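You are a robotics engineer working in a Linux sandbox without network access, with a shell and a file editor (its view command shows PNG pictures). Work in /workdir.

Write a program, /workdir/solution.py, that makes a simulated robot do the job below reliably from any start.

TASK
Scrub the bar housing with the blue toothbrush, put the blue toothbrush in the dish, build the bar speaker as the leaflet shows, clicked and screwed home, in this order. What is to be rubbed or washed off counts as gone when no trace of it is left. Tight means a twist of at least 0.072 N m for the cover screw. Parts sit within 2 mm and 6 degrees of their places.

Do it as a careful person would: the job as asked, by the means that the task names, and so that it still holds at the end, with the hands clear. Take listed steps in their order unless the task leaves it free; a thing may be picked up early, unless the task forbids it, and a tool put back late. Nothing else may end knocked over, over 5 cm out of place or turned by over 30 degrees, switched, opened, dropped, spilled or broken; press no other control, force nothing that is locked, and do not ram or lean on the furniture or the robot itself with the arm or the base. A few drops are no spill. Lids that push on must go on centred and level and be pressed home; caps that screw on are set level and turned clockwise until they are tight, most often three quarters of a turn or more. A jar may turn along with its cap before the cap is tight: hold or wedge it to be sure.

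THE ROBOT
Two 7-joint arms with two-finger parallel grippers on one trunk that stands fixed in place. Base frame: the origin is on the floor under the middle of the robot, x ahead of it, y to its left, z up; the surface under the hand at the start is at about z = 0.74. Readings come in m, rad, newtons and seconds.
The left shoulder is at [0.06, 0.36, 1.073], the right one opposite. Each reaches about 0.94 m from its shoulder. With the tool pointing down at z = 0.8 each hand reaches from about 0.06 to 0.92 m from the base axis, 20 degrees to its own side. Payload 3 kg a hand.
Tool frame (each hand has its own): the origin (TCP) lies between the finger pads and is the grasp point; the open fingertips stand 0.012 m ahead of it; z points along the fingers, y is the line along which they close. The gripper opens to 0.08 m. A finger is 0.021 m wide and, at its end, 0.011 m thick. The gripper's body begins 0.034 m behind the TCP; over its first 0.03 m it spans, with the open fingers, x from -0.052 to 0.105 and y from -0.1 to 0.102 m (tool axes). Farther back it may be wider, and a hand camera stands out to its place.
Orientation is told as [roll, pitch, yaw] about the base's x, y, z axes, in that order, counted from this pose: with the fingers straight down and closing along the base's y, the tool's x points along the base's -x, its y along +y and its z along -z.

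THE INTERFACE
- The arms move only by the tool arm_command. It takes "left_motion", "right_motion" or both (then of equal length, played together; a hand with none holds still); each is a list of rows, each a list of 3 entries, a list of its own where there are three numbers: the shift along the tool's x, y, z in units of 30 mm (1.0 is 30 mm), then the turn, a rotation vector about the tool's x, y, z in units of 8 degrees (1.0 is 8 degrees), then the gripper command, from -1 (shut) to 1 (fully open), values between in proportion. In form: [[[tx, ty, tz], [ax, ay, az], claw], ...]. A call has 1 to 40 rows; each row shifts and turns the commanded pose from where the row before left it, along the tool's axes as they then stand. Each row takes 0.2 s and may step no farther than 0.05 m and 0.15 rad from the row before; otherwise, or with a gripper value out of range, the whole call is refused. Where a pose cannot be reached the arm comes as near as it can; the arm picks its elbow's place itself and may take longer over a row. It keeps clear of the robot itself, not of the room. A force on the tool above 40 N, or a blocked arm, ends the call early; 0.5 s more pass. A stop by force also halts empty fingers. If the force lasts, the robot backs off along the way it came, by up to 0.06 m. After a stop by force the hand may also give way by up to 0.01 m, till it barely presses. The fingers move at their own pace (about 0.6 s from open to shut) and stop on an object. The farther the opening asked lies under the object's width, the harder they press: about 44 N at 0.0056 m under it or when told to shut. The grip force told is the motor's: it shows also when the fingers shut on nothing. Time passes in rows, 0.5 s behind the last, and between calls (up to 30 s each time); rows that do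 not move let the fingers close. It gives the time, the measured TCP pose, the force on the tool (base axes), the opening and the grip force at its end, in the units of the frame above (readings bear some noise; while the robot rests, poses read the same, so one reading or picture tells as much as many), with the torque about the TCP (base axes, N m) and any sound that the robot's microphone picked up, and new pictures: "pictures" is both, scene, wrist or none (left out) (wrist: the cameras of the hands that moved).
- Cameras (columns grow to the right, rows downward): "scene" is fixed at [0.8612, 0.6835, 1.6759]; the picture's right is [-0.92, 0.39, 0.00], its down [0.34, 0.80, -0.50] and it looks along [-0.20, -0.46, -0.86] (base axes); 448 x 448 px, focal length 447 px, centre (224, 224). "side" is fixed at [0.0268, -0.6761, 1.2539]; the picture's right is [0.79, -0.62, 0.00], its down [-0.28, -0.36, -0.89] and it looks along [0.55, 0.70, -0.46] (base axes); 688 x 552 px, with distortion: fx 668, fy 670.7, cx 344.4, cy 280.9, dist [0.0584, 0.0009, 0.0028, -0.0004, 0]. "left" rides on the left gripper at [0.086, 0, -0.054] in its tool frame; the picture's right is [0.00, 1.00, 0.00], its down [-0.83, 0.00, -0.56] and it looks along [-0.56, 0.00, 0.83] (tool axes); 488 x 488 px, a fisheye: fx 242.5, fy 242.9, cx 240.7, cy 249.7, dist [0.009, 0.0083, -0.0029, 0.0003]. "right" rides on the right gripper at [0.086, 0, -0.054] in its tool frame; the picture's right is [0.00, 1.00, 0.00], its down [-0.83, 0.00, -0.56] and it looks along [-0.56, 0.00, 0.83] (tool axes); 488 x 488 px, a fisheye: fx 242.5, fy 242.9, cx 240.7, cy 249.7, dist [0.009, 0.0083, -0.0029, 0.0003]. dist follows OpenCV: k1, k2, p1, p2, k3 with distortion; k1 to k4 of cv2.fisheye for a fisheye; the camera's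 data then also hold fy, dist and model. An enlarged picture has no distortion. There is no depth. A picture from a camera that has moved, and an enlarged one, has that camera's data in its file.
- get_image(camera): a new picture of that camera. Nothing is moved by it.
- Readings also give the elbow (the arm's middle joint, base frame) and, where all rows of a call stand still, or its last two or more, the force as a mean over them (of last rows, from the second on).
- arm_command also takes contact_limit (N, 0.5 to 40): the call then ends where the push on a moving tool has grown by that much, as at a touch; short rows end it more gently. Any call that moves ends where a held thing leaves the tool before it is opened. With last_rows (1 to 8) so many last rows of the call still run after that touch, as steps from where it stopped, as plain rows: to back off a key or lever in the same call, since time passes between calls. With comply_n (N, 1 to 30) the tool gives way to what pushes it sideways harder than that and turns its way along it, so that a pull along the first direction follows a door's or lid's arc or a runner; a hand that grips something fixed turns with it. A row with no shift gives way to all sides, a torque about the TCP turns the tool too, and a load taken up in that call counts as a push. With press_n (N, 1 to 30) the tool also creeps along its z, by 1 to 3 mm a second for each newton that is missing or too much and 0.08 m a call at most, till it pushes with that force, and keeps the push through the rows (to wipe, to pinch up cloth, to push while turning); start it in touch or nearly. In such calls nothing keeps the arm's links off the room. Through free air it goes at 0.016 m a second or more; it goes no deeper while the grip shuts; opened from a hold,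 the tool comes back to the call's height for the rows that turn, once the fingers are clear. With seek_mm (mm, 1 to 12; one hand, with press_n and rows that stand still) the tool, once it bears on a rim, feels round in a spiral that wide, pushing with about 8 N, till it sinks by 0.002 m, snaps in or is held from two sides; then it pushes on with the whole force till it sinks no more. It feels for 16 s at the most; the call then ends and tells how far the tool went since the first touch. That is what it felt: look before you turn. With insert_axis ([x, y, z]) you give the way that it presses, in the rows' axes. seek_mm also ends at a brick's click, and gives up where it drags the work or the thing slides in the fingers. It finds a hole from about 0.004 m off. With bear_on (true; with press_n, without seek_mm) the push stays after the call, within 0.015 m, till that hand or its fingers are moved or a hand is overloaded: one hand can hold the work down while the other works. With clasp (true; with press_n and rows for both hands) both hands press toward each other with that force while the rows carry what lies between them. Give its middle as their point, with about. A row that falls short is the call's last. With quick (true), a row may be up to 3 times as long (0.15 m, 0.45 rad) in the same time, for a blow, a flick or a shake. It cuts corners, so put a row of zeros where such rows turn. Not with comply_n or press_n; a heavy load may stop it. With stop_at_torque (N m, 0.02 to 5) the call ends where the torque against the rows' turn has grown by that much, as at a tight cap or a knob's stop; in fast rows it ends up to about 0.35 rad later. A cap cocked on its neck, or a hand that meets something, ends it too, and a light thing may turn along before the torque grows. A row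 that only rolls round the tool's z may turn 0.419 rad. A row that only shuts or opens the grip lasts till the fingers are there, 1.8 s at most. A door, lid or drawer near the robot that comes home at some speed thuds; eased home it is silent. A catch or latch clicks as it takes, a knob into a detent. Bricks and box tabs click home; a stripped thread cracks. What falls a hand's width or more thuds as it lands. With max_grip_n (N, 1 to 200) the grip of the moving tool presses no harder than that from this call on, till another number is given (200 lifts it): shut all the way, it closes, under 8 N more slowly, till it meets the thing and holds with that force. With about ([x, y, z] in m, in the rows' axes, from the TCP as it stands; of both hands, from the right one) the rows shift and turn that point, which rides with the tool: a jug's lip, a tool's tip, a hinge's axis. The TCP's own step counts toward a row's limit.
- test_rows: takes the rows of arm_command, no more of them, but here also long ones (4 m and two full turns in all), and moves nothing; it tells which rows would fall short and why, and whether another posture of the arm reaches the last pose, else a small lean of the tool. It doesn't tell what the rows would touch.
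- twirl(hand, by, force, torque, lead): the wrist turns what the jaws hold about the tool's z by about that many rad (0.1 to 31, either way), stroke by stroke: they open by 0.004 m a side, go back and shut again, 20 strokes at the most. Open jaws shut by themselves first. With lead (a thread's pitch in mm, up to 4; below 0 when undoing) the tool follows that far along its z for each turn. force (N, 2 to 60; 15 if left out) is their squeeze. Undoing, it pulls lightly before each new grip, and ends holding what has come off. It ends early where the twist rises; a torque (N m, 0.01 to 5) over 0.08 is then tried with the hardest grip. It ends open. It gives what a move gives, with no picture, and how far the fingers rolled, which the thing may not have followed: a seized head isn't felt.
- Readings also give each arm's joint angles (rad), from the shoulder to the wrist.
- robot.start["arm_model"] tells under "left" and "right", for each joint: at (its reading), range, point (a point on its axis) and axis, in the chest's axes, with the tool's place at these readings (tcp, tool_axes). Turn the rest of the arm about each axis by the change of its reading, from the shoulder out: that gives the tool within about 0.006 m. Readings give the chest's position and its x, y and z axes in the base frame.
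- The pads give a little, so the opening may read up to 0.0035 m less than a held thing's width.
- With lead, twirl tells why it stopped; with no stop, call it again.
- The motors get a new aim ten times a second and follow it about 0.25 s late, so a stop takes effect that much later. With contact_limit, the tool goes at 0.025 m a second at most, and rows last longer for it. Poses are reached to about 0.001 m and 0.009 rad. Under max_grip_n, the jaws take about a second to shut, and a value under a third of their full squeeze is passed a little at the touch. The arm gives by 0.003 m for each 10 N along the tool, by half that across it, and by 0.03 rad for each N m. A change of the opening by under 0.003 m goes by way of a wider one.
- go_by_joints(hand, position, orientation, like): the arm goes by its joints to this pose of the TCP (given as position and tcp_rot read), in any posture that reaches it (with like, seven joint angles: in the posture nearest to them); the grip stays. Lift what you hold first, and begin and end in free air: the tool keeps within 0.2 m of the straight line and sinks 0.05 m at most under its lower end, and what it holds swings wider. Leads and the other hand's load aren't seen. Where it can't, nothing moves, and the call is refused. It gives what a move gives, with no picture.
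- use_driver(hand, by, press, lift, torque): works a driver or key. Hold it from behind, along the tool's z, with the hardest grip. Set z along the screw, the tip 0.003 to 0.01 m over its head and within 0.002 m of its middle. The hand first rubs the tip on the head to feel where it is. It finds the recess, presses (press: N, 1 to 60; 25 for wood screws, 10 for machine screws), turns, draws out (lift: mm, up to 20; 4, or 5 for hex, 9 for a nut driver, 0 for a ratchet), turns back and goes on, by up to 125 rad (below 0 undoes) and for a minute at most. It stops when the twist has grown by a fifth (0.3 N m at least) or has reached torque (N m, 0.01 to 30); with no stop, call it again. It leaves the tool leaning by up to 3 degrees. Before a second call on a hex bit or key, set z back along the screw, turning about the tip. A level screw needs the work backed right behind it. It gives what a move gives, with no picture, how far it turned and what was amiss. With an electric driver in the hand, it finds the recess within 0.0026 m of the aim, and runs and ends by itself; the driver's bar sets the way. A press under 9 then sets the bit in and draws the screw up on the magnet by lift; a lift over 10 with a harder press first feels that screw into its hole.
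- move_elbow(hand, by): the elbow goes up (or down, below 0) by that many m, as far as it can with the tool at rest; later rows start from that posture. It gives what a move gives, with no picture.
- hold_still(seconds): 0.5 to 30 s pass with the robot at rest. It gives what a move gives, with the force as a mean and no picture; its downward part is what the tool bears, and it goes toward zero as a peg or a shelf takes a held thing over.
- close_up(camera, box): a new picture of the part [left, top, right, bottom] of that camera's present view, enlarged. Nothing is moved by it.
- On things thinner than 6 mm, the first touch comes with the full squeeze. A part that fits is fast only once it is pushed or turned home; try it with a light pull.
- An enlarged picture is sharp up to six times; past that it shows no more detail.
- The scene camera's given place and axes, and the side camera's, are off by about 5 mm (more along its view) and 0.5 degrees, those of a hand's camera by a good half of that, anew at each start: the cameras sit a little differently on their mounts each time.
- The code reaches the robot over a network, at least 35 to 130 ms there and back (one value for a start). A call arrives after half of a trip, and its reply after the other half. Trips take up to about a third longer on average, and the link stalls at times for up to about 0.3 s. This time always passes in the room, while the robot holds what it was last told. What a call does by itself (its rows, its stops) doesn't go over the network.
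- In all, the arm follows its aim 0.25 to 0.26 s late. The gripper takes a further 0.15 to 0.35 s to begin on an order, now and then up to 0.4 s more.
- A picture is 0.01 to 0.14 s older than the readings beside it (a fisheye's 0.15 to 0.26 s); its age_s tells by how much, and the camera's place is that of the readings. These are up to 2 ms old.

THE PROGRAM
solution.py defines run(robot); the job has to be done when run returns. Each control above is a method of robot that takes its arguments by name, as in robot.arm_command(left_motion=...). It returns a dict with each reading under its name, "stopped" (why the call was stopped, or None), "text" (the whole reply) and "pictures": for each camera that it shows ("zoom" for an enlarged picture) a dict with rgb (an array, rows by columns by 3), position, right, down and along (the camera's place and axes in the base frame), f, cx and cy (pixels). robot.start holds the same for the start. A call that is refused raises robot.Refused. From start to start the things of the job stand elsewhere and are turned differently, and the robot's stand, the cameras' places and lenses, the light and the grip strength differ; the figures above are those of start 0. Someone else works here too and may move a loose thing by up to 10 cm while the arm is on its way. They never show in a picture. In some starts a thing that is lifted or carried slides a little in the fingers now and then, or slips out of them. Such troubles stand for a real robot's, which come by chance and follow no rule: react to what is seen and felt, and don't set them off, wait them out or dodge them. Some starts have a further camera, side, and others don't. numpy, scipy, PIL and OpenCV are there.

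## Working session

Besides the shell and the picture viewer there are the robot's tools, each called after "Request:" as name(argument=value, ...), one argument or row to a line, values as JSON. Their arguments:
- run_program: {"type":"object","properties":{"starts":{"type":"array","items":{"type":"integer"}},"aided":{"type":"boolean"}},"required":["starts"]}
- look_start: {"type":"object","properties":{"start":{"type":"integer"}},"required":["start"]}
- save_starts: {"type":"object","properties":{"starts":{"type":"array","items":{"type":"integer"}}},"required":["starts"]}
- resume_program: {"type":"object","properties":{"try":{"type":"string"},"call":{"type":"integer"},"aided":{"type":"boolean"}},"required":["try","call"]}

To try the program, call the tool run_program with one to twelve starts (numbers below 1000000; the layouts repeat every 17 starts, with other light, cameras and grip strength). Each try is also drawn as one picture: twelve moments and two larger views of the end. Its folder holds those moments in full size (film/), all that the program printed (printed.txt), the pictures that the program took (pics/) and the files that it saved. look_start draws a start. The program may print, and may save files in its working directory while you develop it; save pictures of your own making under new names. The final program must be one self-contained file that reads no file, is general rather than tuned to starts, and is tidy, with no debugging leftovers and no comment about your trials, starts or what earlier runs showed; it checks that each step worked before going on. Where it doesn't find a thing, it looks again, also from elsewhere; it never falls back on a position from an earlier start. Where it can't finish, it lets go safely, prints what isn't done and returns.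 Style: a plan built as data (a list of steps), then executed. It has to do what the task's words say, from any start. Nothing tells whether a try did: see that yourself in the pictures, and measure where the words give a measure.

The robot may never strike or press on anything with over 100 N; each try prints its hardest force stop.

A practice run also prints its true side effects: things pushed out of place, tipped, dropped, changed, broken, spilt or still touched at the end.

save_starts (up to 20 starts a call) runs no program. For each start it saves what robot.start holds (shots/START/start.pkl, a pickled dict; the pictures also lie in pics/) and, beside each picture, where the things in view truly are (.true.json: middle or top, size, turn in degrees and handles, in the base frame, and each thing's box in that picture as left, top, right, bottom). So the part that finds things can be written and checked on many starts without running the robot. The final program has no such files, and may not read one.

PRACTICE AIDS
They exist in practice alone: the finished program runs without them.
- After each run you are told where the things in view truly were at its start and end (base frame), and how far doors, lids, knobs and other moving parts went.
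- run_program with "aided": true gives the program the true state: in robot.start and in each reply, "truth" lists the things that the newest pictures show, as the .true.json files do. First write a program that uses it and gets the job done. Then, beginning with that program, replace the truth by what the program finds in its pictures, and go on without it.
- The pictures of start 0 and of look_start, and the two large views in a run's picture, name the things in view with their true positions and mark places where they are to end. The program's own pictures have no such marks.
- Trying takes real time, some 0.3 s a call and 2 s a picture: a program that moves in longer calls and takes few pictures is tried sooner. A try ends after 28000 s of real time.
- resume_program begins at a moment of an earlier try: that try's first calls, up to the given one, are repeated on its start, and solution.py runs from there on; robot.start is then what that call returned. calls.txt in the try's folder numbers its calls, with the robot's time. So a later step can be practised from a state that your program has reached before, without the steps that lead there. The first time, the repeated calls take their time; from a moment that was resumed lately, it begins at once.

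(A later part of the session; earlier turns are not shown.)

View /tmp/a.png

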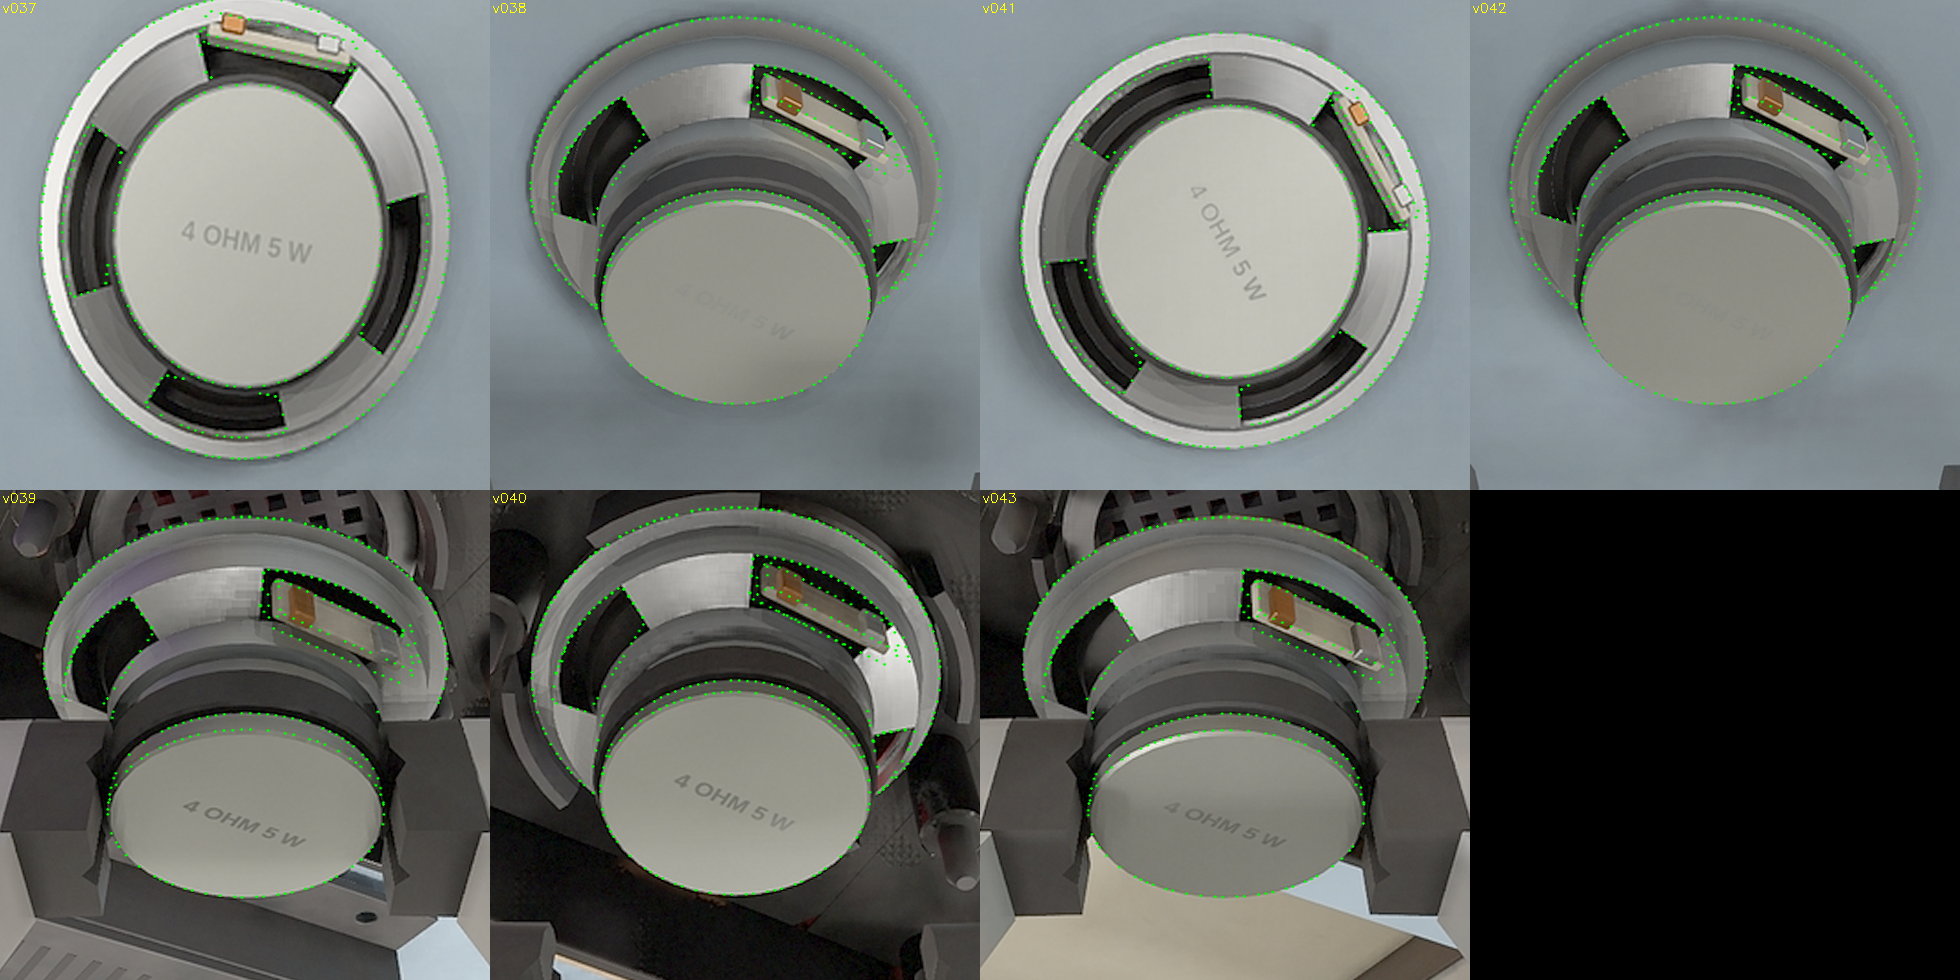

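```bash
cd /workdir; for s in 22 28; do W=330 dev/lgm 045_start$s 22 27 | grep -v "pic \| arm " | cut -c1-330| head -48; echo; done; grep -h -i "force" runs/045*/result* runs/045*/printed.txt 2>/dev/null | head; ls runs/045_start22
```

```text
 268 546 779 STEP 22 tighten a cover screw
 274 559 791 fit tool block [ 719.7 -265.4 -0. 0. 0.1 -0.1] d [-0. -0.3 0. -0. 0. 0. ] e0.55 c0.96 o1.00 n1765 v058 v059
 274 559 791 fit electric driver [ 720. -223. 5.9 0.1 0.4 179.8] d [ 0.3 0.4 -0.1 -0.5 0.1 179.9] e0.81 c0.83 o1.00 n1635 v058 v059
 274 559 792 grasp electric driver right [ -0. 0. 199. 0. -0. 180.] open 51 cost 0.2
 279 566 799 fit electric driver [ 720.2 -222.7 6.1 0. 0.5 179.7] d [ 0.2 0.3 0.1 0. -0.1 -0.1] e0.82 c0.87 o0.88 n2357 v058 v059 v060
 287 578 816 fit electric driver [ 474. -112.8 55. -0.3 -0.4 -150.4] d [-1.5 0.9 0. 0.3 0.4 -0.1] e0.48 c0.91 o1.00 n728 v061
 287 578 816 fit cover [514.3 66.3 31.5 -0. -0. -0.3] d [-0. -2.6 0. -0. 0. -0.1] e0.63 c0.70 o1.00 n2771 v061
 287 578 816 fit screw [ 475. -113.4 33.3 1.1 -0.3 -150.3] d [-0.2 1. 0. -1.1 -0.2 -0. ] e0.45 c0.82 o1.00 n275 v061
 290 635 943 . use r 0 [ 473.6 -108.9 227.1] [-1.1 0.3 30.6] F [ 0.7 0.6 -3.6] o42.0 stopped: the force on the tool passed its limit at 40 N (the readings are from after the stop); the commanded pose is now the measured one turned: 0.0
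 297 644 959 fit cover [514.8 68.1 31.5 -0. -0. -0.5] d [ 0.5 1.8 -0. 0. -0. -0.2] e0.35 c0.62 o1.00 n3314 BAD v062 v063
 297 644 959 fit screw [ 469.8 -106.2 29.5 -1.7 -1.9 -0.2] d [-5.2 8.4 0.9 -1.7 -1.8 -0. ] e0.16 c0.74 o0.80 n640 BAD v062 v063
 297 644 959 sits False [0. 0. 0. 0. 0. 0.] clicked False
 297 644 959 SETBACK the screw is not home
 301 649 967 fit electric driver [ 470.2 -117. 50.3 -0.5 -1.5 -135.9] d [-5. -2.1 0. -0.5 1.4 -0.5] e0.26 c0.18 o1.00 n762 BAD v064
 301 649 967 fit cover [514.1 68. 31.5 -0. -0. -0.3] d [-0.2 1.7 0. -0. 0. -0.1] e0.59 c0.90 o1.00 n2255 v064
 301 649 968 fit screw [ 474.8 -112.6 28.6 -0.7 0.2 -0.3] d [ 0.2 0.3 0. -0.7 0.2 -0. ] e0.67 c0.93 o1.00 n255 v064
 304 674 1004 . use r 0 [ 473.6 -111.7 225.5] [-0.3 0. 44.8] F [-0.1 0.1 -4. ] o42.0 stopped: the force on the tool passed its limit at 40 N (the readings are from after the stop); the commanded pose is now the measured one turned: 0.0
 311 682 1020 fit cover [515.3 68.2 31.5 -0. -0. -0.6] d [ 1.2 0.2 -0. 0. -0. -0.2] e0.43 c0.53 o1.00 n3109 BAD v065 v066
 311 682 1020 fit screw [ 477.9 -126.1 32.6 2.6 0.8 -0.3] d [ 3.3 -13.3 4. 2.7 0.8 -0. ] e0.19 c0.90 o0.80 n640 BAD v065 v066
 311 682 1020 sits False [0. 0. 0. 0. 0. 0.] clicked False
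 311 682 1020 SETBACK the screw is not home
 315 687 1028 fit electric driver [ 469.9 -116.7 51.1 0.1 -1.8 -135.7] d [-4.4 -4.8 0.1 -1.3 1.2 -0.3] e0.16 c0.18 o1.00 n763 BAD v067
 315 687 1028 fit cover [514.5 68.2 31.5 -0. -0. -0.4] d [ 0.4 0.2 0. -0. 0. -0.1] e0.60 c0.89 o1.00 n2254 v067
 315 687 1028 fit screw [ 474.8 -112.1 28.6 -0.6 0.2 -0.4] d [ 0.1 0.4 0. -0.5 0.2 0. ] e0.67 c0.88 o1.00 n270 v067
 318 712 1067 . use r 0 [ 470. -111.9 225.5] [-1.1 -0.8 44.8] F [ 0.9 0.4 -5.3] o42.0 stopped: the force on the tool passed its limit at 40 N (the readings are from after the stop); the commanded pose is now the measured one turned: 0.0
 325 721 1084 fit cover [515.7 68.2 31.5 -0. -0. -0.6] d [ 1.2 0. -0. 0. -0. -0.2] e0.44 c0.55 o1.00 n3092 BAD v068 v069
 325 721 1084 fit screw [ 477.9 -125.7 33.1 3.1 0.3 -0.4] d [ 3.3 -13.2 4.5 3.1 0.3 0. ] e0.19 c0.90 o0.80 n635 BAD v068 v069
 325 721 1084 sits False [0. 0. 0. 0. 0. 0.] clicked False
 325 721 1084 SETBACK the screw is not home
 329 726 1093 fit electric driver [ 486.9 -106.7 50.7 1.6 3.4 -135. ] d [11.8 4.4 0.4 1.2 -3.4 0.4] e0.25 c0.40 o1.00 n562 BAD v070
 329 726 1093 fit cover [514.5 68. 31.5 -0. -0. -0.4] d [ 0.1 -0.2 0. -0. 0. 0. ] e0.59 c0.89 o1.00 n2260 v070
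 329 726 1093 fit screw [ 474.9 -112.3 28.6 -0.6 0.3 -0.4] d [ 0.2 0.4 0. -0.6 0.3 0. ] e0.65 c0.89 o1.00 n300 v070
 332 750 1135 . use r 0 [ 474.8 -109.9 227.1] [-0.6 0.5 45.2] F [ 0. -0.4 -3.2] o42.0 stopped: the force on the tool passed its limit at 40 N (the readings are from after the stop); the commanded pose is now the measured one turned: 0.0
 339 758 1151 fit cover [515.6 68.3 31.5 -0. -0. -0.5] d [ 1. 0.3 0. -0. -0. -0.1] e0.43 c0.53 o1.00 n3059 BAD v071 v072
 339 758 1151 fit screw [ 470.4 -102.1 37.2 -1.4 -1.6 -0.4] d [-4.3 10.6 8.6 -1.4 -1.6 -0. ] e0.18 c0.83 o0.80 n670 BAD v071 v072
 339 758 1151 sits False [0. 0. 0. 0. 0. 0.] clicked False
 339 758 1151 SETBACK the screw is not home
 343 764 1161 fit electric driver [ 492.6 -113.7 52.3 4.1 3.1 -134.7] d [17.7 -1.3 1.3 -0.5 -5.2 0.5] e0.20 c0.40 o0.70 n587 BAD v073
 343 764 1161 fit cover [514.6 68.3 31.5 -0. -0. -0.4] d [ 0.1 0.2 0. -0. 0. 0. ] e0.59 c0.89 o1.00 n2245 v073
 343 764 1161 fit screw [ 475.2 -112.2 28.6 -0.6 0.1 -0.4] d [ 0.2 0.3 0. -0.6 0.2 -0. ] e0.63 c0.86 o1.00 n270 v073
 346 790 1201 . use r 0 [ 472.5 -109.6 227.1] [-0.9 0.1 45.7] F [ 0.3 0.3 -3.5] o42.0 stopped: the force on the tool passed its limit at 40 N (the readings are from after the stop); the commanded pose is now the measured one turned: 0.0
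 353 798 1217 fit cover [515.3 68.4 31.5 -0. -0. -0.6] d [ 0.7 0.1 -0. 0. -0. -0.3] e0.37 c0.53 o1.00 n3104 BAD v074 v075
 353 798 1217 fit screw [ 469.5 -102.6 34.6 -1.5 0.3 -0.4] d [-5.4 9.9 6. -1.5 0.3 -0. ] e0.17 c0.75 o0.80 n625 BAD v074 v075
 353 798 1217 sits False [0. 0. 0. 0. 0. 0.] clicked False
 353 798 1217 SETBACK the screw is not home
 353 798 1217 truth bar cover [ 0. -1. 45.] yaw -1 tilt 0

 442 840 1329 STEP 22 tighten a cover screw
 448 851 1340 fit tool block [ 819.7 -315.7 0. -0. 0. 0.1] d [-0.1 -0.4 0. 0. 0. 0.1] e0.53 c0.97 o1.00 n1765 v079 v080
 448 851 1341 fit electric driver [ 820. -273. 5.8 0. 0.4 179.8] d [ 0.3 0.7 -0.2 -0.6 0.1 179.7] e0.78 c0.85 o1.00 n1640 v079 v080
 448 851 1341 grasp electric driver right [ -0. 0. 199. 0. -0. 180.] open 51 cost 0.3
 453 858 1348 fit electric driver [ 820.2 -272.7 5.9 -0.1 0.5 -179.9] d [ 0.2 0.3 0. 0.1 -0.1 0.3] e0.82 c0.88 o0.88 n2367 v079 v080 v081
 462 872 1367 fit electric driver [ 580.9 -164.4 56.5 0.8 0.2 -150.6] d [ 1.7 -1.2 0. -0.4 -0.5 -0.5] e0.52 c0.86 o1.00 n680 v082
 462 872 1367 fit cover [614.1 17.3 31.4 0. -0. 0.1] d [-1. -0.3 -0. -0. 0. -0.1] e0.59 c0.90 o1.00 n2936 v082
 462 872 1367 fit screw [ 576.2 -163.2 33.3 -0.4 0.3 30.1] d [-0.1 0.4 0. -0.4 -0. -0. ] e0.67 c0.90 o1.00 n335 v082
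 465 930 1527 . use r 0 [ 579.2 -160.6 227. ] [ 0.4 0.9 30.5] F [ 0.1 -0.2 -3.3] o42.1 stopped: the force on the tool passed its limit at 40 N (the readings are from after the stop); the commanded pose is now the measured one turned: 0.0
 472 939 1553 fit cover [613.4 18.4 31.4 0. -0. -0.2] d [-0.7 1.1 -0. 0. -0. -0.3] e0.37 c0.56 o1.00 n3666 BAD v083 v084
 472 939 1554 fit screw [ 575.7 -166.1 28.4 0.2 -0.1 0.1] d [-0.3 -2.2 0. 0.2 -0. -0. ] e0.10 c0.01 o1.00 n615 BAD v083 v084
 472 939 1554 sits False [0. 0. 0. 0. 0. 0.] clicked False
 472 939 1554 SETBACK the screw is not home
 476 946 1577 fit electric driver [ 574.9 -155.1 49.8 -1.9 1.5 -135. ] d [-0.6 9. 0.2 2.6 0.2 -0. ] e0.19 c0.29 o1.00 n662 BAD v085
 476 946 1577 fit cover [613.9 18. 31.4 0. -0. -0.3] d [-0.2 0.8 0. -0. 0. -0.4] e0.59 c0.89 o1.00 n2429 v085
 476 946 1577 fit screw [ 574.7 -162.4 28.4 -0.8 0.1 -0.3] d [ 0.1 0.4 0. -0.8 0.1 -0. ] e0.65 c0.88 o1.00 n270 v085
 479 970 1637 . use r 0 [ 574.5 -162.6 225.5] [ 0.1 -0.6 45.6] F [ 0. 0.5 -4. ] o42.1 stopped: the force on the tool passed its limit at 40 N (the readings are from after the stop); the commanded pose is now the measured one turned: 0.0
 486 979 1658 fit cover [614.1 17.9 31.4 0. -0. -0.4] d [ 0.2 -0.2 0. -0. 0. -0.2] e0.39 c0.51 o1.00 n3288 BAD v086 v087
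 486 979 1659 fit screw [ 580.1 -168.9 27. 2.1 2. -0.2] d [ 5.5 -6.1 -1.4 2.1 2. 0. ] e0.18 c0.71 o0.80 n495 BAD v086 v087
 486 979 1659 sits False [0. 0. 0. 0. 0. 0.] clicked False
 486 979 1659 SETBACK the screw is not home
 490 985 1675 fit electric driver [ 575.9 -153.7 50.1 -1.9 1.8 -135.4] d [-0.3 9.1 0.2 2.7 0.2 -0.2] e0.21 c0.33 o1.00 n606 BAD v088
 490 985 1675 fit cover [614.3 17.8 31.4 0. -0. -0.3] d [ 0.4 -0.3 0. -0. 0. -0.1] e0.59 c0.90 o1.00 n2412 v088
 490 985 1675 fit screw [ 574.8 -162.6 28.4 -0.7 0.1 -0.3] d [ 0.1 0.4 0. -0.7 0.2 0. ] e0.65 c0.87 o1.00 n300 v088
 493 1019 1764 . use r 0 [ 574.2 -161.8 227.4] [-0.1 -0.6 45.8] F [ 0.4 -0.1 -3. ] o42.1 stopped: the force on the tool passed its limit at 40 N (the readings are from after the stop); the commanded pose is now the measured one turned: 0.0
 500 1028 1785 fit cover [614. 18.2 31.4 0. -0. -0.5] d [-0.3 0.4 0. -0. 0. -0.2] e0.39 c0.44 o1.00 n3207 BAD v089 v090
 500 1028 1785 fit screw [ 581. -171. 24.5 2.1 2.1 -0.3] d [ 6.3 -8. -3.9 2.1 2.2 0. ] e0.19 c0.68 o0.80 n370 BAD v089 v090
 500 1028 1785 sits False [0. 0. 0. 0. 0. 0.] clicked False
 500 1028 1785 SETBACK the screw is not home
 504 1033 1798 fit electric driver [ 570. -167.4 51.4 0. -2.1 -135.2] d [-4.5 -4.9 0.1 -1.4 1.3 0.1] e0.19 c0.17 o1.00 n762 BAD v091
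 504 1033 1798 fit cover [614.4 17.9 31.4 0. -0. -0.4] d [ 0.1 0.1 0. -0. 0. -0.1] e0.60 c0.90 o1.00 n2364 v091
 504 1033 1798 fit screw [ 574.6 -162.4 28.4 -0.7 0. -0.4] d [ 0.2 0.4 0. -0.7 0.1 -0. ] e0.65 c0.88 o1.00 n280 v091
 507 1073 1876 . use r 0 [ 573.9 -163.5 226.3] [ 0.3 -0.6 45.4] F [ 0.2 0.4 -3. ] o42.1 stopped: the force on the tool passed its limit at 40 N (the readings are from after the stop); the commanded pose is now the measured one turned: 0.0
 514 1081 1892 fit cover [614.4 18. 31.4 0. -0. -0.6] d [ 0. 0.1 0. -0. 0. -0.1] e0.39 c0.50 o1.00 n3325 BAD v092 v093
 514 1081 1892 fit screw [ 576.4 -163.6 28.4 0. 0.1 -0.4] d [ 1.9 -0.8 -0. 0. 0.1 0. ] e0.13 c0.01 o1.00 n620 BAD v092 v093
 514 1081 1892 sits False [0. 0. 0. 0. 0. 0.] clicked False
 514 1081 1892 SETBACK the screw is not home
 518 1087 1903 fit electric driver [ 575.3 -154.3 50.7 -1.9 2. -135.3] d [ 0.4 9.9 0.2 2.9 -0.1 0. ] e0.17 c0.29 o1.00 n641 BAD v094
 518 1087 1903 fit cover [614.2 17.9 31.4 0. -0. -0.5] d [-0.2 -0. 0. -0. 0. -0. ] e0.60 c0.90 o1.00 n2376 v094
 518 1087 1903 fit screw [ 574.4 -162.4 28.4 -0.7 0.1 -0.5] d [ 0.1 0.4 0. -0.7 0.2 -0. ] e0.64 c0.87 o1.00 n265 v094
 521 1110 1942 . use r 0 [ 574.1 -162.5 225.6] [ 0. -0.4 45.3] F [ 0.6 0.1 -4.5] o42.1 stopped: the force on the tool passed its limit at 40 N (the readings are from after the stop); the commanded pose is now the measured one turned: 0.0
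 528 1118 1960 fit cover [615.3 18. 31.4 0. -0. -0.5] d [ 1. 0.2 0. -0. 0. 0. ] e0.18 c0.44 o1.00 n3141 BAD v095 v096
 528 1118 1961 fit screw [ 581.4 -171. 27.6 1.6 0.9 -0.5] d [ 7.1 -8.2 -0.8 1.6 0.9 0. ] e0.11 c0.87 o0.80 n560 BAD v095 v096
 528 1118 1961 sits False [0. 0. 0. 0. 0. 0.] clicked False
 528 1118 1961 SETBACK the screw is not home
 528 1118 1961 truth bar cover [ 0. 0. 51.] yaw 0 tilt 2

calls.txt
film
film.png
log.txt
pics
printed.txt
s00.pkl
s14.pkl
s15.pkl
s16.pkl
s17.pkl
s18.pkl
s19.pkl
s20.pkl
s21.pkl
s22.pkl
solution.py
v
```

```bash
cd /workdir; grep -h -B3 -A6 "left the tool" runs/04*/log.txt | cut -c1-260 | head -50; grep -h "fit gasket" runs/04[23]*/log.txt | cut -c1-160
```

```text
 323  638 1072 SETBACK the rubber foot does not go home
 324  642 1076    . arm r 12 [ 602.4 -495.5   61.2] [ -0.4   0.  -59.7] F [-0.8 -1.1 -0.5] o0.1 
 324  642 1076 SETBACK the rubber foot slipped out of the fingers
 325  642 1077    . arm r 12 [ 602.6 -494.    61.2] [ -0.4   0.1 -59.6] F [ 0.4  1.  -0.5] o0.1  stopped in row 1 (right hand): the held thing left the tool; the commanded pose is now the measured one
 325  642 1077 SETBACK the right arm did not get through: stopped in row 1 (right hand): the held thing left the tool; the commanded pose is now the measured one
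 325  642 1077   truth rubber foot [ -1. 181.  61.] yaw 245 tilt 0
 325  642 1077 STEP 18 fit the screw
 326  646 1080    . arm r 11 [ 689.3 -365.9   93.1] [-0.2 24.2 15. ] F [ 0.1 -1.1 -0.1] o0.1 
 328  647 1082   pic v059 right
 328  647 1084   search screw | [ 636.1 -380.3    0.    -0.     0.    -0. ] e0.75 c0.76 q0.62 v059
 328  647 1085   grasp screw right [ -3.    1.8  20.8  -0.    0.  -30. ] open 19 cost 0.9
  96  195  164   fit gasket [484.1 463.5  10.   -0.   -0.2   0. ] d [ 0.  -0.1  0.6 -0.1 -0.1 -0. ] e0.61 c0.93 o0.93 n4258  v025 v026
 104  206  178   fit gasket [513.9 188.   47.4   0.6   3.5 -30. ] d [-0.   0.   2.   2.3  2.6 -0.1] e0.65 c0.88 o0.85 n1560  v027
  97  195   59   fit gasket [484.  463.5  10.   -0.2  -0.1   0. ] d [-0.1 -0.2  0.7 -0.2 -0.1 -0. ] e0.60 c0.90 o0.93 n4241  v025 v026
 106  208   74   fit gasket [514.7 185.9  46.4   0.7   1.  -29.8] d [-0.1 -1.2  0.1  0.9  0.7  0.1] e0.61 c0.89 o1.00 n1565  v027
 114  218   85   fit gasket [515.8 187.6  12.6   0.   -0.  -30.2] d [-0.1 -0.   0.  -0.1 -0.  -0. ] e0.71 c0.81 o1.00 n1480  v028
 121  230   97   fit gasket [480.2 369.1  10.1  -0.2  -0.4   0. ] d [ 0.1 -0.1  0.5 -0.2 -0.4 -0. ] e0.64 c0.93 o0.93 n4283  v029 v030
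 129  242  111   fit gasket [514.6 -50.5  44.6  -0.5   1.1 -45. ] d [-0.2 -1.7  0.1  0.1  1.5  0. ] e0.62 c0.83 o1.00 n1550  v031
 137  251  125   fit gasket [517.  -49.1  12.4  -0.   -0.1 -45.1] d [ 0.4 -0.5  0.  -0.1 -0.  -0.1] e0.72 c0.87 o1.00 n1500  v032
```

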